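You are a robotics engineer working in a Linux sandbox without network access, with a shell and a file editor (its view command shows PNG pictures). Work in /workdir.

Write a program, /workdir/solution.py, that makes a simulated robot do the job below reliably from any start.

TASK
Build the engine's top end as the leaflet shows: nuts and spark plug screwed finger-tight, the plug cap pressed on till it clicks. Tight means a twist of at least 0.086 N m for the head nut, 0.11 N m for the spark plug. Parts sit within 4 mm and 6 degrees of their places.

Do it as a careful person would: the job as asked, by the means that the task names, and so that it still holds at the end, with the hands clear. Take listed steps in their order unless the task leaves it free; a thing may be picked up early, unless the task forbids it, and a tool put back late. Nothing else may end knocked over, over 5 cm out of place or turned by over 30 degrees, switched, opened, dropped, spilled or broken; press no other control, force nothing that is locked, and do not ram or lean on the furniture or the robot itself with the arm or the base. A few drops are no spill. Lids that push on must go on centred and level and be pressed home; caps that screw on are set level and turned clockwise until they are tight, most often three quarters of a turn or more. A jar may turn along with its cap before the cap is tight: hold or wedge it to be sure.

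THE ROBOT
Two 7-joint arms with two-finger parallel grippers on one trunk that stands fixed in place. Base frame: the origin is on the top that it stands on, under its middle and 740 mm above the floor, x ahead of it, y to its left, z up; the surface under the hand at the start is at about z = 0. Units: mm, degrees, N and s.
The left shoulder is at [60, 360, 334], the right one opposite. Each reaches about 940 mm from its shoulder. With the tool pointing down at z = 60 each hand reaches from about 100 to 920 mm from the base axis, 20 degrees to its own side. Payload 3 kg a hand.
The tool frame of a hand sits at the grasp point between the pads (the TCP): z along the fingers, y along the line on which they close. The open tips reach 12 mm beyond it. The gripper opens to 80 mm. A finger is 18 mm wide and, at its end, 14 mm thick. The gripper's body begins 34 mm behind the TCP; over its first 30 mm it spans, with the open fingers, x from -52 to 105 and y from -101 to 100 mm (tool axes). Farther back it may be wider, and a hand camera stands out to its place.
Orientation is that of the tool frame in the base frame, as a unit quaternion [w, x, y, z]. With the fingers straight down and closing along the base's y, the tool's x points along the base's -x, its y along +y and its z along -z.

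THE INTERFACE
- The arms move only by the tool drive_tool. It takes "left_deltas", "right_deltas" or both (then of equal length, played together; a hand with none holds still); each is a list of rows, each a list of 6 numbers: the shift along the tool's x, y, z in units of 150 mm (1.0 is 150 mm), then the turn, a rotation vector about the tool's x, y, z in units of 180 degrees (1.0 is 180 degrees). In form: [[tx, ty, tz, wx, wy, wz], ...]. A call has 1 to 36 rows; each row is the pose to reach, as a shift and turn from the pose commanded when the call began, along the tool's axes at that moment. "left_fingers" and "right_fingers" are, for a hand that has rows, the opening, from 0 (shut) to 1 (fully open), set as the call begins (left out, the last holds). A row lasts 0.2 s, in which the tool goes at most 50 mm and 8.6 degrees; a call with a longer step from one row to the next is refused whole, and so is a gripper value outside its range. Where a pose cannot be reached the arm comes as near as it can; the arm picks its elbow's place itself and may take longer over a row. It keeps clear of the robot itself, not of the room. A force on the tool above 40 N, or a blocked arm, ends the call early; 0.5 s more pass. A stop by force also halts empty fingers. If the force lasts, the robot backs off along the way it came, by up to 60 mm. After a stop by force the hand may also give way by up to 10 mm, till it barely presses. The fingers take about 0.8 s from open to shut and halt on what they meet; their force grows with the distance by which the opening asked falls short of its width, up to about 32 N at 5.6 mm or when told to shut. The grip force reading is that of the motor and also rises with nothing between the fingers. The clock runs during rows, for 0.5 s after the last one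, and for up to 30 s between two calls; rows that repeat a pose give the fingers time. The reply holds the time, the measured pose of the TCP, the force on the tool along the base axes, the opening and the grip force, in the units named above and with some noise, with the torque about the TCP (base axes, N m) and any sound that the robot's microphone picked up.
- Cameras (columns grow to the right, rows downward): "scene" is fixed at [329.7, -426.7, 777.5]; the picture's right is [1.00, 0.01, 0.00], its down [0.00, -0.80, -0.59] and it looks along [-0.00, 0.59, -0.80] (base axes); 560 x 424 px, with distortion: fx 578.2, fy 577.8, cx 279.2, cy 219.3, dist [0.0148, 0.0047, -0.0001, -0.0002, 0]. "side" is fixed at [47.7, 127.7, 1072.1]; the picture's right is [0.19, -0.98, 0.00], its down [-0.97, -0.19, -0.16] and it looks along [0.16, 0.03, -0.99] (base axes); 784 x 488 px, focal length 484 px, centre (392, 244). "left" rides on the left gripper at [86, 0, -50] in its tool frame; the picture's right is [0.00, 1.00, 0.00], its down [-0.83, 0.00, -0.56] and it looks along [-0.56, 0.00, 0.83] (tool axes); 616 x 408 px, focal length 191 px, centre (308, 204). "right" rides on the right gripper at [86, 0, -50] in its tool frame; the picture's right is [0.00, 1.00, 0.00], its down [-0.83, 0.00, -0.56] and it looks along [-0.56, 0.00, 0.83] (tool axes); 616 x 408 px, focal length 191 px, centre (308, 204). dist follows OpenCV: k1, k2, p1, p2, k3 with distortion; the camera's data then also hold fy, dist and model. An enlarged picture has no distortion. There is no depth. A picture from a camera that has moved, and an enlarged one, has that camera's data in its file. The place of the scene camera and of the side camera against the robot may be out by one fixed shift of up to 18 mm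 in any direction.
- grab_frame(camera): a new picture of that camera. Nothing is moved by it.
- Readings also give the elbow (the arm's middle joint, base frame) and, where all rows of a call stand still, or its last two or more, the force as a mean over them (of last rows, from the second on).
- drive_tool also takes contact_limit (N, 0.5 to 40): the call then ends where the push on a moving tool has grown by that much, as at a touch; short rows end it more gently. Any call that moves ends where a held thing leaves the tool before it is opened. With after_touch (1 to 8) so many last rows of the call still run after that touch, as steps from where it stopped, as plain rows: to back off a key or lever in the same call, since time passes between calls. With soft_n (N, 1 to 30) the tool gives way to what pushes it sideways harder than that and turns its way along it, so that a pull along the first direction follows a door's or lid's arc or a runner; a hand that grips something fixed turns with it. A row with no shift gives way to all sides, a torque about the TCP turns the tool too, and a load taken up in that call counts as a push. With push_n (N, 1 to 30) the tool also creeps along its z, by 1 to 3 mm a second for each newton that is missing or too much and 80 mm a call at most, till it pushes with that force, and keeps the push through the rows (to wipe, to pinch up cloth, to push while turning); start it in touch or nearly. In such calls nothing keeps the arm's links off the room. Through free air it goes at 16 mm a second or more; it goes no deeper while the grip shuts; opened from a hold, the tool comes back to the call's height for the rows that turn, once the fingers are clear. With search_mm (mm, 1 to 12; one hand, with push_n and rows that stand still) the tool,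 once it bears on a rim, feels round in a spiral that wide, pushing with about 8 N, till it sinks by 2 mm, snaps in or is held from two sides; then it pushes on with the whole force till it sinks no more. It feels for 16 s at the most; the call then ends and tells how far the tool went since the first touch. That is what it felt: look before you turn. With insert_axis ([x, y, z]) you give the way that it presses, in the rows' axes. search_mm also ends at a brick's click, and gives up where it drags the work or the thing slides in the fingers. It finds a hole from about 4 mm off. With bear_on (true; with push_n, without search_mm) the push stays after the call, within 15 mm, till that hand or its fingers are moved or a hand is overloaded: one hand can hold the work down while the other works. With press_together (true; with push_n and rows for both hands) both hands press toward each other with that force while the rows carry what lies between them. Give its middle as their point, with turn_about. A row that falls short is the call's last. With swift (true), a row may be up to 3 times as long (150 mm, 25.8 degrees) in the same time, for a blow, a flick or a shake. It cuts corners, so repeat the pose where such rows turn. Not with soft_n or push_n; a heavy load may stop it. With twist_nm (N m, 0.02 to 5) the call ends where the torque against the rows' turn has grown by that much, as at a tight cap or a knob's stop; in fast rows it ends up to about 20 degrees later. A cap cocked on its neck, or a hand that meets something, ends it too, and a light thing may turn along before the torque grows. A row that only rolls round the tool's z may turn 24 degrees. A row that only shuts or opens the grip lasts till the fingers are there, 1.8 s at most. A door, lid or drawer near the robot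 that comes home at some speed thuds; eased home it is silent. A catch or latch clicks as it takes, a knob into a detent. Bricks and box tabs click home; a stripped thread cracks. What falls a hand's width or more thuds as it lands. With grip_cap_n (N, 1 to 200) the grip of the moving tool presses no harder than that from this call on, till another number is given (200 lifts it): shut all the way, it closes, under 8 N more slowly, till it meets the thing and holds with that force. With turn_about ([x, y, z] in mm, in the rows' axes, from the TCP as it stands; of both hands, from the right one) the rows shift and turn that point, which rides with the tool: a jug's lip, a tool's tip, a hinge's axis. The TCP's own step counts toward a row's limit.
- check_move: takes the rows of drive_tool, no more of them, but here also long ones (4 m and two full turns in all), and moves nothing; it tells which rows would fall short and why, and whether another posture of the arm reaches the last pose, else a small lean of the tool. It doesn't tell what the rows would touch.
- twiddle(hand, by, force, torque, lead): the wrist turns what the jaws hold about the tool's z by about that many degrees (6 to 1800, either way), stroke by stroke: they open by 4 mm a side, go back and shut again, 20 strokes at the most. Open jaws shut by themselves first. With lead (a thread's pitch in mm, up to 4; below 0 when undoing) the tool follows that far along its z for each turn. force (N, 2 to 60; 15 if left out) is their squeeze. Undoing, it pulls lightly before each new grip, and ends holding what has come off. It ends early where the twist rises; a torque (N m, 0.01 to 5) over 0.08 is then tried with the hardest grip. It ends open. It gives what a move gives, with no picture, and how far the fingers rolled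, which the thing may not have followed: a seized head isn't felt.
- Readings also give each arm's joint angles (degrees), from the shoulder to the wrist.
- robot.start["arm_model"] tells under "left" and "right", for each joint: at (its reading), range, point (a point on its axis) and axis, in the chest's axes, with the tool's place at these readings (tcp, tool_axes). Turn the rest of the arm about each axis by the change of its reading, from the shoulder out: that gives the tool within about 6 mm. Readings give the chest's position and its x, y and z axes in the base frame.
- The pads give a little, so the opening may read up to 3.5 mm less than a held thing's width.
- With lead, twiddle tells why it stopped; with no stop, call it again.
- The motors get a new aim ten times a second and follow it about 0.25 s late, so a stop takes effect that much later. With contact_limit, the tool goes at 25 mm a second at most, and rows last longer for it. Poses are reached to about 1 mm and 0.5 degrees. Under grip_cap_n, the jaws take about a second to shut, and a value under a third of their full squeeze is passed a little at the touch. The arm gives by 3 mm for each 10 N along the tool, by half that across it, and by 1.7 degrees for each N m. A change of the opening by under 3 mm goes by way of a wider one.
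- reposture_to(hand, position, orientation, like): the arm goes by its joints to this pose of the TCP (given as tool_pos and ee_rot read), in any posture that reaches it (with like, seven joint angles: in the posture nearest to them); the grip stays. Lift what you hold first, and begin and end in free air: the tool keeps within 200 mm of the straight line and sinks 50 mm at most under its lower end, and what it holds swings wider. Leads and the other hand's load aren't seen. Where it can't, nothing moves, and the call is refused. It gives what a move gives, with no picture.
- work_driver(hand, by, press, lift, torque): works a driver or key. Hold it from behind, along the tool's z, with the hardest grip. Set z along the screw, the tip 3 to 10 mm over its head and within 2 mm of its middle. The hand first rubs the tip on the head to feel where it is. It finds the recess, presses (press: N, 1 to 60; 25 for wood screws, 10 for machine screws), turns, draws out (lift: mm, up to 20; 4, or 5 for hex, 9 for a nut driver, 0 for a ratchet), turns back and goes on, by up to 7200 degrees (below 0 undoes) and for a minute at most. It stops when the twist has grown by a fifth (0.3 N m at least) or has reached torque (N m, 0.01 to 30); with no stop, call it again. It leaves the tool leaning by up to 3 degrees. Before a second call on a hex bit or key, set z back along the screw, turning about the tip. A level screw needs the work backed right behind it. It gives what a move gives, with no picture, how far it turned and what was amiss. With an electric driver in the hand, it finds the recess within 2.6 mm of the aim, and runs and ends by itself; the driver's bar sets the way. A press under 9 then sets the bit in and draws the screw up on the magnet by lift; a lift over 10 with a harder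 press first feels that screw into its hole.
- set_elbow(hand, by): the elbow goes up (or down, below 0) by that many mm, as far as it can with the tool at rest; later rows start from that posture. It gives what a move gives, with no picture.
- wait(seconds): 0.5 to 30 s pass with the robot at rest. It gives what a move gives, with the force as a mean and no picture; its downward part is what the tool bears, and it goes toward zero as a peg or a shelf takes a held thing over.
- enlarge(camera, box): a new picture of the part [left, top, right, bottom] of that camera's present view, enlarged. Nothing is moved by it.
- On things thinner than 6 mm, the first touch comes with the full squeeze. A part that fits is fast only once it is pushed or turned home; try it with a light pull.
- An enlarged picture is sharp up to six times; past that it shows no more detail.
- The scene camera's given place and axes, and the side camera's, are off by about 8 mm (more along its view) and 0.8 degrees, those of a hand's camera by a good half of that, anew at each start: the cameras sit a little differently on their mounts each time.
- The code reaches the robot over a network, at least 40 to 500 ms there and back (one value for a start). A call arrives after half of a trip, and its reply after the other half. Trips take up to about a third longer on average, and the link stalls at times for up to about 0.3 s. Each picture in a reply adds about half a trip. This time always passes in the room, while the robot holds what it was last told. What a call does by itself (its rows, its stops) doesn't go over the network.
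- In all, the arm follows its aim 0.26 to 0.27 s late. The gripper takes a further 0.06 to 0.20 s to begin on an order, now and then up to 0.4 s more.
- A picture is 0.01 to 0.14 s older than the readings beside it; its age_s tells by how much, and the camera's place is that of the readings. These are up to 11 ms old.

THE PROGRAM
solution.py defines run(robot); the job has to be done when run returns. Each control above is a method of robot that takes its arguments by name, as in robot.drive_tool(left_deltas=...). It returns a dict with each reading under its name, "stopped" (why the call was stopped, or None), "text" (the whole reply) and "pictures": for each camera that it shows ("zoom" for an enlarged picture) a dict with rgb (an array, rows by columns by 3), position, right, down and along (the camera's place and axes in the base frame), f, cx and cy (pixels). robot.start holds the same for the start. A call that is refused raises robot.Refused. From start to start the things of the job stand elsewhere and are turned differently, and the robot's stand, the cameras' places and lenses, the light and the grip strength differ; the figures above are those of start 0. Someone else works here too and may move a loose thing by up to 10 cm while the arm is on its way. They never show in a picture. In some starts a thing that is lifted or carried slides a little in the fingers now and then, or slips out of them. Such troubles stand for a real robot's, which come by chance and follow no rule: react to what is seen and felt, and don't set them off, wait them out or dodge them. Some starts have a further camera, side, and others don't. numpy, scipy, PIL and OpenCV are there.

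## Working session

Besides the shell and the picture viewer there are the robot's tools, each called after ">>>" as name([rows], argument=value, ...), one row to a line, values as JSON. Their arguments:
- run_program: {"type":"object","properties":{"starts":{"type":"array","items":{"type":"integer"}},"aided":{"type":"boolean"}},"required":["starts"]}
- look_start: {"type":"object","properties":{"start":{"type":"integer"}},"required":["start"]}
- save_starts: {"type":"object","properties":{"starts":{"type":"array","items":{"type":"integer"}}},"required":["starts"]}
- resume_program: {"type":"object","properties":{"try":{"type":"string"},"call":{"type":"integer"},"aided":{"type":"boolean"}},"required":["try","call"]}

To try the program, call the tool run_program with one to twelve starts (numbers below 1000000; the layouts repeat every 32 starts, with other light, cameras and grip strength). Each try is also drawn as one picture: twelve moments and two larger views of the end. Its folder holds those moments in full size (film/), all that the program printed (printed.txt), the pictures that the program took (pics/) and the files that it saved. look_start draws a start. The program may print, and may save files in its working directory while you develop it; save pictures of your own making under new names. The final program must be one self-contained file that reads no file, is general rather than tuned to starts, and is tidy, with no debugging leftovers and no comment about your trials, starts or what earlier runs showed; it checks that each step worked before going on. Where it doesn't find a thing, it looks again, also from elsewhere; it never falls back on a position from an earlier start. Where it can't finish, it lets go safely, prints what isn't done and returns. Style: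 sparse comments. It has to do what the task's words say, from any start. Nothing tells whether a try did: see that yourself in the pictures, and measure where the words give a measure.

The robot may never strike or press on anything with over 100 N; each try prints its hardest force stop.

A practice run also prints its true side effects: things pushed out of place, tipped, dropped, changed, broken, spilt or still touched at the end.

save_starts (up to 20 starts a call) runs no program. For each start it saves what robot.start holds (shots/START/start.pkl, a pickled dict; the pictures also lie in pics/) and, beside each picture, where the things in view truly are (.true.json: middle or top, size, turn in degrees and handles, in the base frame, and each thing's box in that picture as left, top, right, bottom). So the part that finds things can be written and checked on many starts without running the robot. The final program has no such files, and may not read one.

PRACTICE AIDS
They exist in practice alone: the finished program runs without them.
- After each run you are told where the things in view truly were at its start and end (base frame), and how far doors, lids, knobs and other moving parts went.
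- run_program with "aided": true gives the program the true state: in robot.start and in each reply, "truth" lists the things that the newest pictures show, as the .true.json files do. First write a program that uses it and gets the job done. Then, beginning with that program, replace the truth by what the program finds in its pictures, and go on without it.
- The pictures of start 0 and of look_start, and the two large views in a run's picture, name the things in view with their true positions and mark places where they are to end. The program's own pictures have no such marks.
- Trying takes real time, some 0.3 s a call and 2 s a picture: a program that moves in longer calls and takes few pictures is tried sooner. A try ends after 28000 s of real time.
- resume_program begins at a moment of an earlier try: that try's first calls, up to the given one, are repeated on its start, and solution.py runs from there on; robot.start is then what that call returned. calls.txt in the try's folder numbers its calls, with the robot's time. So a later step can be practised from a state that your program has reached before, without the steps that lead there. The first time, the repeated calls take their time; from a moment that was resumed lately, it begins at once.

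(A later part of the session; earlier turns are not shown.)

```bash
cd /workdir; cat src/10_geom.py src/20_kin.py src/30_room.py src/40_arm.py
```

```text
"""Builds the top end of a two-stroke engine in the order of its leaflet. Units: mm, degrees, N."""
import copy
import itertools

import cv2
import numpy as np
from scipy import ndimage
from scipy.optimize import least_squares
from scipy.spatial import ConvexHull
from scipy.spatial.transform import Rotation

X, Y, Z = np.eye(3)
DOWN = np.diag([-1.0, 1.0, -1.0])
norm = np.linalg.norm


class Failed(Exception):
    """A step did not work."""


def vec(*v):
    return np.array(v, float)


def unit(v):
    return v / np.maximum(norm(v, axis=-1, keepdims=True), 1e-9)


def dot(a, b):
    return np.einsum("...i,...i", a, b)


def turn(axis, degrees=1.0):
    return Rotation.from_rotvec(np.multiply.outer(degrees, axis), degrees=True).as_matrix()


def rotvec(R):
    return Rotation.from_matrix(R).as_rotvec(degrees=True)


def aligning(a, b):
    """The least turn that takes one direction to another."""
    axis = np.cross(a, b)
    return turn(unit(axis) if norm(axis) > 1e-6 else X, np.degrees(np.arctan2(norm(axis), a @ b)))


def wrap(angle, period=360.0):
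    return (angle + period / 2) % period - period / 2


class Pose:
    def __init__(self, p=(0, 0, 0), R=np.eye(3)):
        self.p, self.R = np.array(p, float), np.array(R, float)

    def __matmul__(self, other):
        return Pose(self.at(other.p), self.R @ other.R)

    def __add__(self, shift):
        return Pose(self.p + shift, self.R)

    def __sub__(self, shift):
        return Pose(self.p - shift, self.R)

    def at(self, points):
        return np.asarray(points, float) @ self.R.T + self.p

    def local(self, points):
        return (np.asarray(points, float) - self.p) @ self.R

    @property
    def inv(self):
        return Pose(-self.p @ self.R, self.R.T)

    @property
    def yaw(self):
        return np.degrees(np.arctan2(self.R[1, 0] - self.R[0, 1], self.R[0, 0] + self.R[1, 1]))

    @property
    def tilt(self):
        return np.degrees(np.arccos(np.clip(self.R[2, 2], -1, 1)))

    def toward(self, other, share):
        return Pose(self.p + share * (other.p - self.p), self.R @ turn(rotvec(self.R.T @ other.R), share))


def upright(p, yaw=0.0):
    return Pose(p, turn(Z, yaw))


class Chain:
    """Kinematics of one seven-joint arm, from the model that the robot gives."""

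    def __init__(self, model, chest):
        self.zero, self.limits = np.array(model["at"]), np.array(model["range"])
        self.points, self.axes = chest.at(model["point"]), unit(np.array(model["axis"]) @ chest.R.T)
        self.home = chest @ Pose(model["tcp"], Rotation.from_matrix(np.array(model["tool_axes"]).T).as_matrix())
        shoulder, _, upper, elbow, wrist, _, flange = self.points
        a = self.axes
        fore = a[4] * np.sign(dot(a[4], elbow - wrist))
        tool, plate = self.home.R[:, 2], a[5] * np.sign(a[0, 2])
        balls = [(1, shoulder + k * a[1], 66) for k in (-62, 0, 62)]
        balls += [(2, shoulder + k * (upper - shoulder), 64) for k in (0.35, 0.55, 0.75)]
        balls += [(3, elbow + k * a[3], 62) for k in (-66, 0, 66)]
        balls += [(4, wrist + k * fore, 58) for k in (330, 280, 225)]
        balls += [(4, wrist + k * fore + s * plate, r)
                  for k, s, r in ((170, 50, 48), (115, 75, 40), (60, 82, 42), (0, 82, 50))]
        balls += [(5, wrist, 54), (5, flange - 107 * tool, 52), (5, flange - 140 * tool, 50), (5, flange - 60 * tool, 50)]
        balls += [(6, flange - 20 * tool, 50)]
        self.link = np.array([b[0] for b in balls])
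        self.centres = np.array([b[1] for b in balls])
        self.radii = np.array([b[2] for b in balls], float)

    def frames(self, q):
        q = np.atleast_2d(q)
        R, t, out = np.eye(3), np.zeros(3), []
        for k in range(7):
            step = turn(self.axes[k], q[:, k] - self.zero[k])
            t = t + (R @ (self.points[k] - step @ self.points[k])[..., None])[..., 0]
            R = R @ step
            out.append((R, t))
        return np.stack([R for R, _ in out], 1), np.stack([t for _, t in out], 1)

    def tool(self, q):
        R, t = self.frames(q)
        return [Pose(b, a) @ self.home for a, b in zip(R[:, 6], t[:, 6])]

    def balls(self, q):
        R, t = self.frames(q)
        return np.einsum("nkij,kj->nki", R[:, self.link], self.centres) + t[:, self.link]

    @staticmethod
    def _angle(axis, u, v):
        return np.degrees(np.arctan2(np.cross(u, v) @ axis, dot(u, v) - (u @ axis) * (v @ axis)))

    def _two_angles(self, a, b, u, v, side):
        """The turns about the square axes b, then a, that take u to v."""
        u, v = np.broadcast_arrays(unit(u), unit(v))
        with np.errstate(invalid="ignore"):
            mid = np.outer(v @ a, a) + np.outer(u @ b, b)
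            mid += np.outer(side * np.sqrt(1 - dot(mid, mid)), np.cross(a, b))
        return self._angle(a, mid, v), self._angle(b, u, mid)

    def postures(self, pose, rolls=None, margin=4.0):
        """All joint angles that reach a pose, for a range of angles of the last joint."""
        a, zero = self.axes, self.zero
        shoulder, elbow, wrist = self.points[[0, 3, 4]]
        if rolls is None:
            rolls = np.arange(self.limits[6, 0] + margin + 1, self.limits[6, 1] - margin, 4.0)
        q7, s5, s1 = [g.ravel() for g in np.meshgrid(rolls, (-1, 1), (-1, 1))]
        goal, back = pose @ self.home.inv, turn(a[6], zero[6] - q7)
        R = goal.R @ back
        t = goal.at(self.points[6] - back @ self.points[6])
        span = norm(R @ wrist + t - shoulder, axis=1)
        u, v = wrist - elbow, shoulder - elbow
        with np.errstate(invalid="ignore"):
            bend = np.degrees(np.arccos((u @ u + v @ v - span ** 2) / (2 * norm(u) * norm(v))))
        straight = self._angle(a[3], u, v)
        d4 = straight - np.sign(straight) * bend
        R4 = turn(a[3], np.nan_to_num(d4))
        seen = np.einsum("nji,nj->ni", R, shoulder - t) - wrist
        d5, d6 = self._two_angles(a[4], a[5], seen, v @ R4 + elbow - wrist, s5)
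        R3 = R @ (R4 @ turn(a[4], np.nan_to_num(d5)) @ turn(a[5], np.nan_to_num(d6))).transpose(0, 2, 1)
        d1, d2 = self._two_angles(a[0], a[1], a[2], R3 @ a[2], s1)
        rest = (turn(a[0], np.nan_to_num(d1)) @ turn(a[1], np.nan_to_num(d2))).transpose(0, 2, 1) @ R3
        d3 = self._angle(a[2], a[3], rest @ a[3])
        middle = self.limits.mean(1)
        q = middle + wrap(np.c_[d1, d2, d3, d4, d5, d6, q7 - zero[6]] + zero - middle)
        return q[(q > self.limits[:, 0] + margin).all(1) & (q < self.limits[:, 1] - margin).all(1)]


class Solid:
    """A box with rounded upright edges, given by its bounds in a frame."""

    def __init__(self, xs, ys, zs, corner=0.0, frame=Pose()):
        self.bounds, self.corner, self.frame = np.sort(np.array([xs, ys, zs], float)), corner, frame
        self.pose = frame @ Pose(self.bounds.mean(1))
        self.half = np.ptp(self.bounds, axis=1) / 2

    def within(self, frame):
        return Solid(*self.bounds, self.corner, frame @ self.frame)

    def grown(self, by):
        return Solid(*(self.bounds + (-by, by)), self.corner + by, self.frame)

    def distance(self, points):
        q = abs(self.pose.local(points)) - self.half
        a, b = q[..., 0] + self.corner, q[..., 1] + self.corner
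        side = np.hypot(np.maximum(a, 0), np.maximum(b, 0)) + np.minimum(np.maximum(a, b), 0) - self.corner
        return np.hypot(np.maximum(side, 0), np.maximum(q[..., 2], 0)) + np.minimum(np.maximum(side, q[..., 2]), 0)

    def skin(self, step):
        grid = np.stack(np.meshgrid(*[np.linspace(-h, h, int(np.ceil(2 * h / step)) + 1) for h in self.half]), -1)
        grid = grid[(abs(grid) > self.half - 1e-6).any(-1)]
        core = np.clip(grid[:, :2], self.corner - self.half[:2], self.half[:2] - self.corner)
        out = grid[:, :2] - core
        grid[:, :2] = core + unit(out) * np.minimum(norm(out, axis=1, keepdims=True), self.corner)
        return self.pose.at(grid)


def post(radius, z0, z1, x=0.0, y=0.0):
    return Solid((x - radius, x + radius), (y - radius, y + radius), (z0, z1), radius)


def gap(solids, points, radii=0.0, most=60.0):
    """The least distance from each set of balls (the last axis but one) to any solid."""
    best = np.full(points.shape[:-2], most)
    if points.size == 0:
        return best
    flat = points.reshape(-1, 3)
    low, high = flat.min(0), flat.max(0)
    for s in solids:
        if s.distance((low + high) / 2) - norm(high - low) / 2 - np.max(radii) < most:
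            best = np.minimum(best, (s.distance(points) - radii).min(-1))
    return best


HAND = [Solid((-22, 22), (-102, 102), (-65, -34)), Solid((-32, 32), (-102, 102), (-100, -65)),
        Solid((-53, -25), (-17, 17), (-82, -40)), Solid((74, 107), (-16, 16), (-78, -38)),
        Solid((25, 80), (-8, 8), (-98, -58)), Solid((-30, 30), (-98, 98), (-150, -100))]
HAND_SKIN = np.vstack([s.skin(step) for s, step in zip(HAND, (8, 13, 7, 7, 9, 16))])
HAND_HULL = np.vstack([s.skin(34) for s in HAND])
LENS = Pose((86.3, 0, -50), turn(Y, -34.2) @ turn(Z, 90))


def fingers(opening):
    w = opening / 2
    return [Solid((-x, x), (s * (w + a), s * (w + b)), zs) for s in (-1, 1)
            for x, a, b, zs in ((9, 0, 14, (-6, 12)), (10, 8, 22, (-16, -6)), (10.5, 14, 27, (-34, -16)))]


def finger_skin(opening, step=4.7):
    return np.vstack([s.skin(step) for s in fingers(opening)])


TRUNK = [post(50, 0, 70), Solid((-110, 55), (-32, 32), (60, 130)),
         post(27, 0, 1200).within(Pose((0, 0, 110), turn(Y, -11.5)))]


def arm_base(shoulder):
    x, y, z = shoulder
    return [post(64, 0, z - 50, x, y), post(100, 0, 158, x, y), Solid((x - 135, x + 35), (y - 96, y + 96), (0, 45), 20)]


WEIGHT = vec(1, 1, 1, 0.8, 0.5, 0.5, 0.25)


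class Arm:
    """One arm with its hand and camera: plans round the room's solids and moves."""

    def __init__(self, cell, side):
        self.cell, self.side = cell, side
        start = cell.state
        self.chain = Chain(start["arm_model"][side], Pose(start["chest position"], np.array(start["chest axes"]).T))
        self.shoulder = self.chain.points[0]
        self.base = arm_base(self.shoulder)
        self.core = self.base + [post(92, -95, 330).within(Pose(self.shoulder))]
        self.thing, self.held, self.width = None, Pose(), 0.0
        self.mount = Pose()
        self.other = None
        self.aim = self.pose

    def read(self, name):
        return np.array(self.cell.state[f"{self.side}_{name}"], float)

    @property
    def q(self):
        return self.read("joint angles")

    @property
    def pose(self):
        return Pose(self.read("tool_pos"), Rotation.from_quat(np.roll(self.read("ee_rot"), -1)).as_matrix())

    @property
    def opening(self):
        return float(self.read("grip_width"))

    @property
    def force(self):
        return self.read("wrist_force")

    @property
    def load(self):
        return self.held.at(self.thing.kind.skin) if self.thing else np.zeros((0, 3))

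    def links(self, more=0.0):
        sizes = 0.9 * self.chain.radii + more
        return [post(r, -r, r).within(Pose(c)) for c, r in zip(self.chain.balls(self.q)[0], sizes)]

    def solids(self):
        return self.base + self.links(20) + [s.grown(15).within(self.pose) for s in HAND + fingers(self.opening)]

    def check_hold(self):
        if self.thing and self.opening < 0.5 * self.width:
            raise Failed(f"the {self.thing.kind.name} slipped out of the fingers")

    def link_gap(self, Q, with_other=True):
        """Room round the links, and between the hand and its own arm, for each posture."""
        c = self.chain
        R, t = c.frames(Q)
        balls = np.einsum("nkij,kj->nki", R[:, c.link], c.centres) + t[:, c.link]
        hand = np.einsum("nij,kj->nki", R[:, 6], c.home.at(HAND_HULL[::2])) + t[:, 6, None]
        moving, outer, inner, fore = c.link > 1, c.link > 4, c.link < 3, c.link == 4
        room = self.cell.solids() + (self.other.solids() if with_other else self.other.core)
        best = np.minimum(gap(room, balls[:, moving], c.radii[moving]), gap(self.base, balls[:, c.link > 3], c.radii[c.link > 3]))
        apart = norm(balls[:, outer, None] - balls[:, None, inner], axis=-1) - c.radii[outer, None] - c.radii[inner]
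        best = np.minimum(best, apart.min((1, 2)) + 12)
        for links, slack in ((inner, 0), (fore, 22)):
            apart = norm(hand[:, :, None] - balls[:, None, links], axis=-1) - c.radii[links]
            best = np.minimum(best, apart.min((1, 2)) + slack)
        return best

    def hand_gap(self, poses, points, skip=(), with_other=True):
        room = self.cell.solids(skip) + self.base + (self.other.solids() if with_other else self.other.core)
        return gap(room, np.array([p.at(points) for p in poses]))

    def cost(self, Q, near):
        limits = self.chain.limits
        edge = np.minimum(Q - limits[:, 0], limits[:, 1] - Q)
        return (0.3 * norm((Q - near) * WEIGHT, axis=1) + 0.5 * abs(Q[:, 2]) + 0.2 * abs(Q[:, 4])
                + 2 * np.maximum(25 - edge, 0).sum(1))

    def follow(self, q, poses):
        """The postures that a straight move through the poses leads to, or None."""
        path = [q]
        for a, b in zip(poses, poses[1:]):
            spin = rotvec(a.R.T @ b.R)
            n = int(max(norm(a.p - b.p) / 30, norm(spin) / 10)) + 1
            for k in range(1, n + 1):
                Q = self.chain.postures(a.toward(b, k / n), path[-1][6] + np.arange(-20, 21.0), margin=3)
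                step = norm(Q - path[-1], axis=1)
                if not len(Q) or step.min() > 32:
                    return None
                path.append(Q[step.argmin()])

    def posture(self, poses, with_other=True, need=8.0):
        """The best posture at the first pose from which the arm can go straight through the others, and its cost."""
        Q = self.chain.postures(poses[-1])
        Q = Q[(abs(Q[:, 0]) < 150) & (abs(Q[:, 2]) < 100)]
        if not len(Q):
            return None
        room = self.link_gap(Q, with_other)
        cost = self.cost(Q, self.q) + (60 - room) + 5 * np.maximum(20 - room, 0)
        for k in [k for k in np.argsort(cost) if room[k] >= need][:12:2]:
            path = self.follow(Q[k], poses[::-1])
            if path is not None and self.link_gap(path, with_other).min() >= need:
                return path[-1], cost[k]
        return None

    def route(self, goal):
        """Postures to pass on the way to a goal posture."""
        shell = np.vstack([HAND_HULL, finger_skin(self.opening, 30), self.load])

        def room(Q):
            return np.minimum(self.link_gap(Q), self.hand_gap(self.chain.tool(Q), shell) - 8)

        start = self.q
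        need = min(14.0, room(np.array([start, goal])).min() - 2)

        def free(a, b):
            share = np.linspace(0, 1, int(abs((b - a) * WEIGHT).max() / 2.5) + 2)[:, None]
            ends = np.minimum(share, 1 - share)[:, 0] * norm((b - a) * WEIGHT)
            return (room(a + share * (b - a)) >= np.minimum(need + ends / 2, 14)).all()

        if free(start, goal):
            return [goal]
        rng = np.random.default_rng(len(self.cell.solids()))
        trees = [[[start]], [[goal]]]
        for k in range(500):
            mine, theirs = trees[k % 2], trees[1 - k % 2]
            root = mine[rng.integers(len(mine))]
            q = root[-1] + rng.uniform(0, 0.6) * (theirs[0][0] - root[-1]) + rng.normal(0, 12 + k / 25, 7)
            q = np.clip(q, self.chain.limits[:, 0] + 8, self.chain.limits[:, 1] - 8)
            if room(q[None])[0] < 14 or not free(root[-1], q):
                continue
            mine.append(root + [q])
            for branch in sorted(theirs, key=lambda b: norm((b[-1] - q) * WEIGHT))[:2]:
                if free(q, branch[-1]):
                    path = mine[-1] + branch[::-1]
                    return (path[::-1] if k % 2 else path)[1:]
        raise Failed(f"no free way for the {self.side} arm")

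    def travel(self, goal):
        for stop in self.route(goal):
            n = int(abs((stop - self.q) * WEIGHT).max() / 35) + 1
            for q in np.linspace(self.q, stop, n + 1)[1:]:
                pose = self.chain.tool(q)[0]
                try:
                    reply = self.cell.call("reposture_to", hand=self.side, position=pose.p.tolist(), like=q.tolist(),
                                           orientation=np.roll(Rotation.from_matrix(pose.R).as_quat(), 1).tolist())
                    self.aim = self.pose if reply["stopped"] else pose
                except Failed:
                    reply = self.glide(self.chain.tool(np.linspace(self.q, q, 80)))
                self.check_hold()
                if reply["stopped"]:
                    raise Failed(f"the {self.side} arm was stopped: {reply['stopped']}")

    def glide(self, poses):
        """Drives the tool along a close row of poses."""
        length = np.cumsum([max(norm(a.p - b.p) / 30, norm(rotvec(a.R.T @ b.R)) / 5) for a, b in zip([self.aim] + poses, poses)])
        stops = [poses[k] for k in np.flatnonzero(np.diff(length // 1, append=np.inf))]
        for k in range(0, len(stops), 20):
            reply = self.drive([self.row(pose) for pose in stops[k:k + 20]])
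            if reply["stopped"] or norm(self.pose.p - stops[k:k + 20][-1].p) > 20:
                raise Failed(f"the {self.side} arm does not get to {poses[-1].p.round()}")
        return reply

    def row(self, pose):
        return np.r_[self.aim.local(pose.p), rotvec(self.aim.R.T @ pose.R).round(3)]

    def drive(self, rows, opening=None, **options):
        """Plays rows (mm, degrees) and keeps track of the pose that the robot then aims at."""
        rows = np.array(rows, float)
        options[f"{self.side}_deltas"] = (rows / vec(150, 150, 150, 180, 180, 180)).tolist()
        if opening is not None:
            options[f"{self.side}_fingers"] = float(np.clip(opening / 80, 0, 1))
        reply = self.cell.call("drive_tool", **options)
        start, self.aim = self.aim, self.aim @ Pose(rows[-1, :3], turn(rows[-1, 3:]))
        if "row's line" in (reply["stopped"] or "") and not rows[-1, 3:].any():
            way = unit(self.aim.p - start.p)
            self.aim = start + way * (way @ (self.pose.p - start.p))
        elif reply["stopped"] or "out of reach" in reply["text"] or "push_n" in options:
            self.aim = self.pose
        self.check_hold()
        return reply

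    def move(self, goal, step=25.0, hold=0, **options):
        """Goes straight to a pose, by so many mm a row."""
        whole = self.row(goal)
        n = min(int(max(norm(whole[:3]) / step, norm(whole[3:]) / 7)) + 1, 36 - hold)
        return self.drive([whole * min(k / n, 1) for k in range(1, n + hold + 1)], **options)

    def reach(self, goal, step=25.0):
        self.move(goal, step, hold=1)
        if norm(self.pose.p - goal.p) > 8:
            raise Failed(f"the {self.side} hand fell short of {goal.p.round()}")

    def shift(self, by, step=25.0, **options):
        return self.move(self.aim + by, step, **options)

    def settle(self, goal, within=0.35):
        """Goes to a pose and trims away what the joints' friction leaves of the level distance."""
        self.move(goal, 10)
        for _ in range(5):
            miss = (goal.p - self.pose.p) * vec(1, 1, 0)
            if norm(miss) < within:
                break
            self.shift(0.7 * miss)

    def rest_force(self):
        self.drive(np.zeros((4, 6)))
        return self.read("mean force")

    def grip(self, opening, **options):
        return self.drive(np.zeros((1, 6)), opening, **options)
```

```bash
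cd /workdir; cat src/70_cell.py src/75_find.py
```

```text
SAFE_Z = 300.0
PICTURE = vec(616, 408)
FOCAL = 190.7


def hand_pose(p, yaw=0.0, lean=0.0):
    """The tool pointing down, with its camera on the side away from `yaw`; `lean` turns the camera to look down."""
    return Pose(p, turn(Z, yaw) @ turn(Y, lean) @ DOWN)


def view_pose(target, azimuth, elevation, distance, lean):
    """The tool's pose that puts its camera at this bearing from a target."""
    eye = target + distance * (turn(Z, azimuth) @ turn(Y, -elevation) @ X)
    R = hand_pose((0, 0, 0), azimuth + 180, lean).R
    return Pose(eye - R @ LENS.p, R)


class Cell:
    """The robot, and what it knows of the bench."""

    def __init__(self, robot):
        self.robot, self.state = robot, dict(robot.start)
        self.arms = [Arm(self, side) for side in ("left", "right")]
        self.arms[0].other, self.arms[1].other = self.arms[::-1]
        self.fixed = {"trunk": TRUNK, "bench": [Solid((-3000, 3000), (-3000, 3000), (-100, 0))]}
        self.things = []
        self.engine = None
        self.ready = []
        self.wanted = [name for name in KINDS for _ in range({"dowel": 2, "nut": 4}.get(name, 1))]

    def call(self, control, **arguments):
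        try:
            reply = getattr(self.robot, control)(**arguments)
        except self.robot.Refused as refusal:
            raise Failed(f"{control} was refused: {refusal}") from None
        self.state.update(reply)
        return reply

    def solids(self, skip=()):
        return ([s for name, group in self.fixed.items() if name not in skip for s in group]
                + [s for thing in self.things if thing not in skip for s in thing.solids()])

    def furnish(self, engine, doubt=0.0):
        """Sets out the fixed things of the work place round the engine stand."""
        self.engine = engine
        far = 2000
        self.fixed.update({name: [s.within(engine) for s in group] for name, group in {
            "engine": CASE, "holder": [HOLDER], "rack": RACK,
            "walls": [Solid((-far, far), (410 - doubt, far), (0, far)), Solid((405 - doubt, far), (-far, far), (0, far))],
            "next job": [Solid((-130, 130), (-600, -420), (0, 32)), Solid((-130, 400), (-far, -580), (0, 260)),
                         Solid((165, 400), (-far, -450), (0, 265))]}.items()})

    def picture(self, camera, box=None, tiles=1):
        """A camera's picture, or a part of it enlarged and put together from tiles."""
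        if box is None:
            return self.call("grab_frame", camera=camera)["pictures"][camera]
        xs, ys = np.linspace(box[:2], box[2:], tiles + 1).T.tolist()
        parts = [[self.call("enlarge", camera=camera, box=[xs[i], ys[j], xs[i + 1], ys[j + 1]])["pictures"]["zoom"]
                  for i in range(tiles)] for j in range(tiles)]
        return dict(parts[0][0], rgb=np.vstack([np.hstack([part["rgb"] for part in row]) for row in parts]))

    def look(self, arm, target=None, size=None, tiles=1):
        """A view from a hand's camera; with a target, enlarged to show `size` mm round it."""
        box = None
        if target is not None:
            seen = (arm.pose @ LENS @ arm.mount).local(target)
            half = PICTURE / 2 / np.clip(PICTURE[1] * seen[2] ** 2 / (FOCAL * size * norm(seen)), 1.01, 6)
            middle = np.clip(PICTURE / 2 + FOCAL * seen[:2] / seen[2], half, PICTURE - half)
            box = np.r_[middle - half, middle + half]
        robot = [s.within(a.pose) for a in self.arms for s in HAND[:2] + fingers(a.opening)]
        robot += arm.base + arm.links()[:-5] + arm.other.base + arm.other.links() + [s.within(arm.other.pose) for s in HAND[2:]]
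        return View(self.picture(arm.side, box, tiles), arm.mount).behind(robot)

    def screened(self, view, skip=()):
        return view.behind(self.solids(("bench", "walls", "unseen", "holder", *skip)))

    def in_sight(self, eye, points, extra=(), skip=()):
        bodies = [block(s) for s in self.solids(("bench", "walls", "unseen", *skip)) + list(extra)]
        return 1 - np.any([b.hides(points, eye) for b in bodies], 0).mean()

    def make_way(self, arm, postures):
        """Takes the other arm to rest if it stands near any of these postures."""
        other = arm.other
        mine = np.vstack([arm.chain.balls(postures).reshape(-1, 3)] + [p.at(HAND_HULL[::4]) for p in arm.chain.tool(postures)])
        radii = np.r_[np.tile(arm.chain.radii, len(postures)), np.zeros(len(postures) * len(HAND_HULL[::4]))]

        def room(q):
            theirs = np.vstack([other.chain.balls(q)[0], other.chain.tool(q)[0].at(HAND_HULL[::4])])
            sizes = np.r_[other.chain.radii, np.full(len(HAND_HULL[::4]), 25)]
            return (norm(mine[:, None] - theirs, axis=-1) - radii[:, None] - sizes).min()

        if room(other.q) > 60:
            return
        rests = np.array([(a, b, 0, c, 0, 180 - c - b, a) for a in range(-100, 101, 20) for b, c in ((-50, 145), (-45, 100), (-50, 50), (-10, 110))])
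        rests = rests[other.link_gap(rests) > 20]
        rests = rests[other.hand_gap(other.chain.tool(rests), HAND_HULL) > 30]
        best = max([other.q, *rests], key=lambda q: min(room(q), 100) - 0.08 * norm(q - other.q))
        if norm(best - other.q) > 3:
            self.rise(other)
            other.travel(best)

    def rise(self, arm):
        """Lifts the hand straight up, as far toward a safe height as it is free to go."""
        shell = np.vstack([HAND_HULL, arm.load])
        now = arm.pose
        links, hand = min(8, arm.link_gap(arm.q[None])[0] - 2), min(4, arm.hand_gap([now], shell)[0] - 1)
        for height in np.arange(SAFE_Z - now.p[2], 10, -45):
            poses = [now + Z * h for h in np.arange(height, 0, -20)]
            path = arm.follow(arm.q, [now, poses[0]])
            if path is not None and arm.link_gap(path[1:]).min() > links and arm.hand_gap(poses, shell).min() > hand:
                arm.move(poses[0], 40)
                return

    def plan(self, arm, poses, load=np.zeros((0, 3))):
        """How to come to the first pose from above, so as to go on straight through the others: (cost, posture) or None."""
        shell = np.vstack([HAND_HULL, load])
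        first = poses[0]
        for height in [*np.arange(SAFE_Z - first.p[2], 10, -45), 0]:
            above = [first + Z * h for h in np.arange(height, 0, -20)]
            if above and arm.hand_gap(above, shell, with_other=False).min() < 6:
                continue
            found = arm.posture(above[:1] + poses, with_other=False)
            if found:
                return found[1] + 0.1 * (SAFE_Z - first.p[2] - height), found[0]
            if arm.posture(poses, with_other=False) is None:
                return None
        return None

    def go(self, arm, poses):
        """Brings the hand to the first of some poses that it is then to pass."""
        path = arm.follow(arm.q, [arm.pose] + poses) if norm(arm.pose.p - poses[0].p) < 130 else None
        if path is not None and norm(rotvec(arm.pose.R.T @ poses[0].R)) < 100:
            between = [arm.pose.toward(poses[0], k) for k in np.linspace(0.1, 0.9, 9)]
            shell = np.vstack([HAND_SKIN, finger_skin(arm.opening, 10), arm.load])
            if arm.link_gap(path, False).min() > 14 and arm.hand_gap(between, shell, with_other=False).min() > 6:
                self.make_way(arm, path[::2])
                return arm.reach(poses[0])
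        plan = self.plan(arm, poses, arm.load)
        if plan is None:
            raise Failed(f"the {arm.side} arm does not reach {poses[0].p.round()}")
        path = arm.follow(plan[1], arm.chain.tool(plan[1]) + poses)
        self.rise(arm)
        self.make_way(arm, np.vstack([np.linspace(arm.q, plan[1], 6), plan[1] if path is None else path[::2]]))
        arm.travel(plan[1])
        arm.reach(poses[0], 35)

    def go_look(self, arm, target, bearings, skip=()):
        """Goes to the best of some (azimuth, elevation, distance, cost) from which a target is in sight, if there is one."""
        choices = []
        shell = np.vstack([HAND_HULL, finger_skin(arm.opening, 30)])
        around = target + 9 * np.vstack([np.eye(3), -np.eye(3)[:2]])
        for azimuth, elevation, distance, cost in sorted(bearings, key=lambda b: b[3]):
            if len(choices) > 24:
                break
            for lean in (0, 15, 30):
                pose = view_pose(target, azimuth, elevation, distance, lean)
                off = elevation - 55.8 - lean
                if abs(off + 3) > 33 or arm.hand_gap([pose], shell, with_other=False)[0] < 25:
                    continue
                found = arm.posture([pose], with_other=False, need=20)
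                if found:
                    choices.append((found[1] + cost + 0.7 * abs(off), len(choices), pose))
        for _, _, pose in sorted(choices):
            if self.in_sight((pose @ LENS).p, around, arm.base + arm.other.base, skip) > 0.7:
                self.go(arm, [pose])
                return True
        return False


BENCH = (-310, 250), (-440, 400)
SURE, LIKELY = 0.75, 0.55
LOOKOUTS = [[(-100, 170), (-100, -200), (70, 170), (70, -200)], [(-200, -20), (140, 0), (-40, 300), (-40, -330)],
            [(-230, 270), (150, 300), (-230, -330), (150, -330)]]


def find_engine(cell):
    """The crankcase's rough pose, from whichever camera shows it."""
    rests = [upright((0, 0, 0), yaw) for yaw in range(0, 360, 10)]
    cameras = [c for c in ("scene", "left", "side", "right") if c in cell.robot.start["pictures"]]
    for arm in [None] + cell.arms:
        if arm:
            cell.go(arm, [hand_pose((330, 0.7 * arm.shoulder[1], 480), 0, 20)])
        for camera in [arm.side, "scene"] if arm else cameras:
            wide, found = View(cell.picture(camera)), [(0, None)]
            for pose in sweep(ENGINE, wide, rests, grid((100, 650), (-700, 800), 8), 8, 3):
                middle, size = pose.at((0, -25, 90)), vec(*wide.rgb.shape[1::-1])
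                half = size / 2 * np.clip(290 * wide.scale(middle) / size[1], 1 / 6, 0.9)
                centre = np.clip(wide.project(middle), half, size - half)
                view = View(cell.picture(camera, np.r_[centre - half, centre + half]))
                pose = nudged(pose, adjust(ENGINE, [view], lambda x, _: nudged(pose, x), (10, 10, 10, 1, 1, 5), (4, 2, 1, 0.7)))
                found.append((match(ENGINE, [view], [pose], 0.7)[0] * view.shows(pose.at(ENGINE.points)).mean(), pose))
            score, pose = max(found, key=lambda f: f[0])
            if score > 0.4:
                return upright(pose.p * vec(1, 1, 0), pose.yaw)
    raise Failed("the crankcase was not found")


def calibrate(cell, arm):
    """Finds how a camera truly sits on its hand, and the engine's exact pose, from views all round it."""
    engine, views, target = cell.engine, [], cell.engine.at((0, -25, 100))
    near = np.degrees(np.arctan2(*(arm.shoulder - target)[1::-1]))
    for azimuth, elevation in ((near - 75, 55), (near - 30, 88), (near, 50), (near + 75, 55), (near + 140, 70)):
        if cell.go_look(arm, target, [(azimuth + d, elevation + e, r, 2 * abs(d) + 2 * abs(e) + abs(r - 280) / 2)
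                                      for d in (0, -20, 20, -40, 40) for e in (0, -15, 15) for r in (280, 360)], ("engine",)):
            views.append(cell.look(arm, target, 240))
    if len(views) < 3:
        return False

    def place(x, view):
        return view.pose @ (view.given @ nudged(Pose(), x[:6])).inv @ nudged(engine, np.r_[x[6:9], 0, 0, x[9]])

    def misses(x):
        return np.concatenate([x / spread] + [(v.project(place(x, v).at(corners)) - uv).ravel() / 8 for v, uv in zip(views, seen)])

    spread = vec(6, 6, 8, 0.7, 0.7, 0.7, 25, 25, 0.7, 2)
    corners = square(25, 55, 0, y=-30)
    corners = np.vstack([corners, corners * 0.5 + 200 * Z])
    seen = [view.project((engine + register(view, ENGINE, engine, 55)[0]).at(corners)) for view in views]
    x = least_squares(misses, np.zeros(10), loss="soft_l1").x
    x = adjust(ENGINE, views, place, spread, (2.5, 1.5, 0.8, 0.4, 0.25, 0.25), x)
    arm.mount = nudged(Pose(), x[:6])
    arm.engine = nudged(engine, np.r_[x[6:9], 0, 0, x[9]])
    return sum(match(ENGINE, [v], [place(x, v)], 0.3)[0] > 0.35 for v in views) >= 3


def prepare(cell):
    """Finds the engine and makes the hands' cameras ready."""
    cell.fixed["unseen"] = [Solid((0, 2000), (-2000, 2000), (0, 280))]
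    engine = find_engine(cell)
    cell.furnish(engine, 35)
    cell.fixed["unseen"] = [Solid(*BENCH, (0, 75), 0, engine),
                            Solid((-340, 340), (0, 300), (0, 310), 0, engine @ upright((90, 0, 0), -90) @ SHEET)]
    for arm in sorted(cell.arms, key=lambda a: norm(a.shoulder - engine.p)):
        for _ in range(2 if norm((arm.shoulder - engine.p)[:2]) < 850 else 0):
            if calibrate(cell, arm):
                cell.ready.append(arm)
                cell.furnish(cell.ready[0].engine)
                break
    if not cell.ready:
        raise Failed("the crankcase could not be measured")


class Finder:
    """Finds the parts in the hands' pictures and keeps the cell's list of things up to date."""

    def __init__(self, cell):
        self.cell, self.rng = cell, np.random.default_rng(0)

    def spots(self, kind, area):
        """The free places in an area of the engine's frame where a part could lie, at the height of what bears it."""
        flat = grid(*area, kind.grain)
        spots = [flat]
        for shelf, height in SHELVES[:3 + kind.name.endswith("gasket")]:
            spots.append(flat[shelf.distance(flat + Z) < 0] + height * Z)
        spots = self.cell.engine.at(np.vstack(spots))
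        solids = self.cell.solids(("bench", "unseen", "holder")) + [s.grown(-8) for a in self.cell.arms for s in a.base[1:]]
        return spots[gap(solids, (spots + Z * min(kind.top / 2, 5))[:, None], most=5) > 0.5]

    def score(self, kind, views, pose, known=False):
        """How surely a part shows at a pose, from 0 to about 1; each view may be out by a little."""
        total, count = 0.0, 0.3
        for view in views:
            points, _, weights = view.edges(kind.shape, pose)
            shown = weights.sum() / kind.shape.seen_from(pose.local(view.pose.p))[2].sum()
            if shown > 0.25:
                shift, fit = register(view, kind.shape, pose, doubt=0.8)
                likely = known or kind.looks(lambda spots: sample(view.rgb, view.project((pose + shift).at(spots))) + 3.0, points)
                total, count = total + shown * fit * (1 if likely else 0.4), count + shown
        return total / count / kind.usual

    def fit(self, kind, views, pose, coarse=2.0, fine=0.8):
        """The pose near this one that fits the views best."""
        level = pose.tilt < 1
        spin = 8 if kind.period or not level else 0.02
        for width in (coarse, fine):
            pivot, start = pose.at(kind.middle), pose
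            spread = (3, 3, 0.2, 0.02, 0.02, spin) if level else (3, 3, 0.5, 3, 3, spin)
            x = adjust(kind.shape, views, lambda x, _: nudged(start, x, pivot), spread, (width, width / 2))
            pose = nudged(start, x, pivot)
        if kind.period < 360:
            return pose
        return max((pose, pose @ upright((0, 0, 0), 180)), key=lambda p: sum(
            (match(kind.shape, [v], [p], 0.8)[0] - 0.15) * v.edges(kind.shape, p)[2].sum() for v in views))

    def candidates(self, kind, views, rests, area):
        """Likely places of a kind of part in an area, as (score, thing)."""
        spots, found = self.spots(kind, area), []
        views = [self.cell.screened(view) for view in views]
        for view in views:
            for pose in sweep(kind.shape, view, rests, spots, kind.grain, self.missing(kind) + 2):
                if all(norm(pose.at(kind.middle) - thing.middle) > 2 * kind.grain + 3 or score < SURE for score, thing in found):
                    pose = self.fit(kind, views, pose, kind.grain)
                    found.append((self.score(kind, views, pose), Thing(kind, pose)))
            if sum(score > 0.9 for score, _ in found) >= self.missing(kind):
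                break
        return found

    def missing(self, kind):
        return self.cell.wanted.count(kind.name) - sum(thing.kind is kind for thing in self.cell.things)

    def accept(self, found, least):
        for score, thing in sorted(found, key=lambda f: -f[0]):
            core = thing.pose.at(thing.kind.middle + 0.5 * (thing.kind.skin - thing.kind.middle))
            apart = gap([s for other in self.cell.things for s in other.solids()], core) > 0
            if score > least and apart and self.missing(thing.kind) > 0:
                thing.score = score
                self.cell.things.append(thing)

    def detect(self, views, area, least):
        """Adds the missing parts that these views show: large ones first, standing ones before fallen ones."""
        doubtful = []
        for rests, large in ((Kind.standing, True), (Kind.standing, False), (Kind.fallen, False), (Kind.fallen, True)):
            kinds = [k for k in KINDS.values() if self.missing(k) > 0 and (k.size > 80) == large]
            doubtful += [f for k in kinds for f in self.candidates(k, views, rests(k), area)]
            self.accept(doubtful, SURE if rests is Kind.standing else least)

    def find_leaflet(self, views):
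        rests = [self.cell.engine.R @ turn(Z, yaw) for yaw in np.arange(-112, -67, 1.5)]
        spots = self.cell.engine.at(grid((90, 280), (-190, 190), 5))
        views = [self.cell.screened(view) for view in views]
        poses = [Pose(p, R) for p in spots[::7] for R in rests[::2]]
        best = poses[len(poses) // 2 + len(rests) // 4]
        pose = poses[match(LEAFLET, views, [best] + poses, 6)[1:].argmax()]
        pose = nudged(pose, adjust(LEAFLET, views, lambda x, _: nudged(pose, x), (15, 15, 0.5, 0.3, 0.3, 3), (8, 4, 2, 1)))
        self.cell.fixed["leaflet"] = [Solid((-220, 220), (-3, 160), (-20, 308), 0, pose @ SHEET)]
        return match(LEAFLET, views, [pose], 1)[0]

    def overlook(self, target, size, distance, tiles=1):
        """A view of a place from above, as a list that is empty if no hand gets there."""
        bearings = [(a, e, distance + d, 4 * (90 - e) + abs(d) + self.rng.uniform(0, 60))
                    for a in range(0, 360, 30) for e in (90, 80, 65) for d in (0, 50, -50)]
        for arm in sorted(self.cell.ready, key=lambda a: norm(a.shoulder - target)):
            if self.cell.go_look(arm, target, bearings, self.cell.things + ["engine", *KINDS]):
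                return [self.cell.look(arm, target, size, tiles)]
        return []

    def survey(self, kinds=KINDS.values(), rounds=2):
        """Looks over the whole bench, and again from elsewhere while one of these kinds is missing."""
        for lookouts in LOOKOUTS[:rounds]:
            views = [view for x, y in lookouts for view in self.overlook(self.cell.engine.at((x, y, 0)), 520, 430, 2)]
            if "leaflet" not in self.cell.fixed:
                log("leaflet", self.find_leaflet(views))
            self.detect(views, BENCH, LIKELY)
            self.cell.fixed.pop("unseen", None)
            if not any(self.missing(kind) for kind in kinds):
                break

    def search(self, kind, around=None, views=()):
        """Looks for a missing part: first round a place, then everywhere."""
        count = self.missing(kind)
        if around is not None:
            area = self.cell.engine.local(around)[:2, None] + (-135, 135)
            self.accept(self.candidates(kind, views, kind.standing(), area), SURE)
            for least in (SURE, LIKELY):
                if self.missing(kind) == count:
                    self.detect(self.overlook(around * vec(1, 1, 0), 300, 300, 2), area, least)
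        if self.missing(kind) == count:
            self.survey([kind], len(LOOKOUTS))

    def confirm(self, thing, views, reach=0.0):
        """Corrects a thing's pose from close views, and tells whether it is there."""
        kind, views = thing.kind, [self.cell.screened(view, (thing,)) for view in views]
        poses = [thing.pose]
        if reach:
            spots = thing.pose.p + grid((-reach, reach), (-reach, reach), kind.grain / 2)
            poses += sweep(kind.shape, views[0], [Pose((0, 0, 0), thing.pose.R)], spots, kind.grain / 2)
        poses = [self.fit(kind, views, pose, kind.grain / 2 if reach else 0.8, 0.3) for pose in poses]
        scores = [self.score(kind, views, pose, True) for pose in poses]
        log("confirm", kind.name, np.array(scores), poses[np.argmax(scores)].p - thing.pose.p)
        note(views[-1], kind.name, poses[np.argmax(scores)])
        if max(scores) > LIKELY:
            thing.pose = poses[np.argmax(scores)]
        return max(scores) > LIKELY
```

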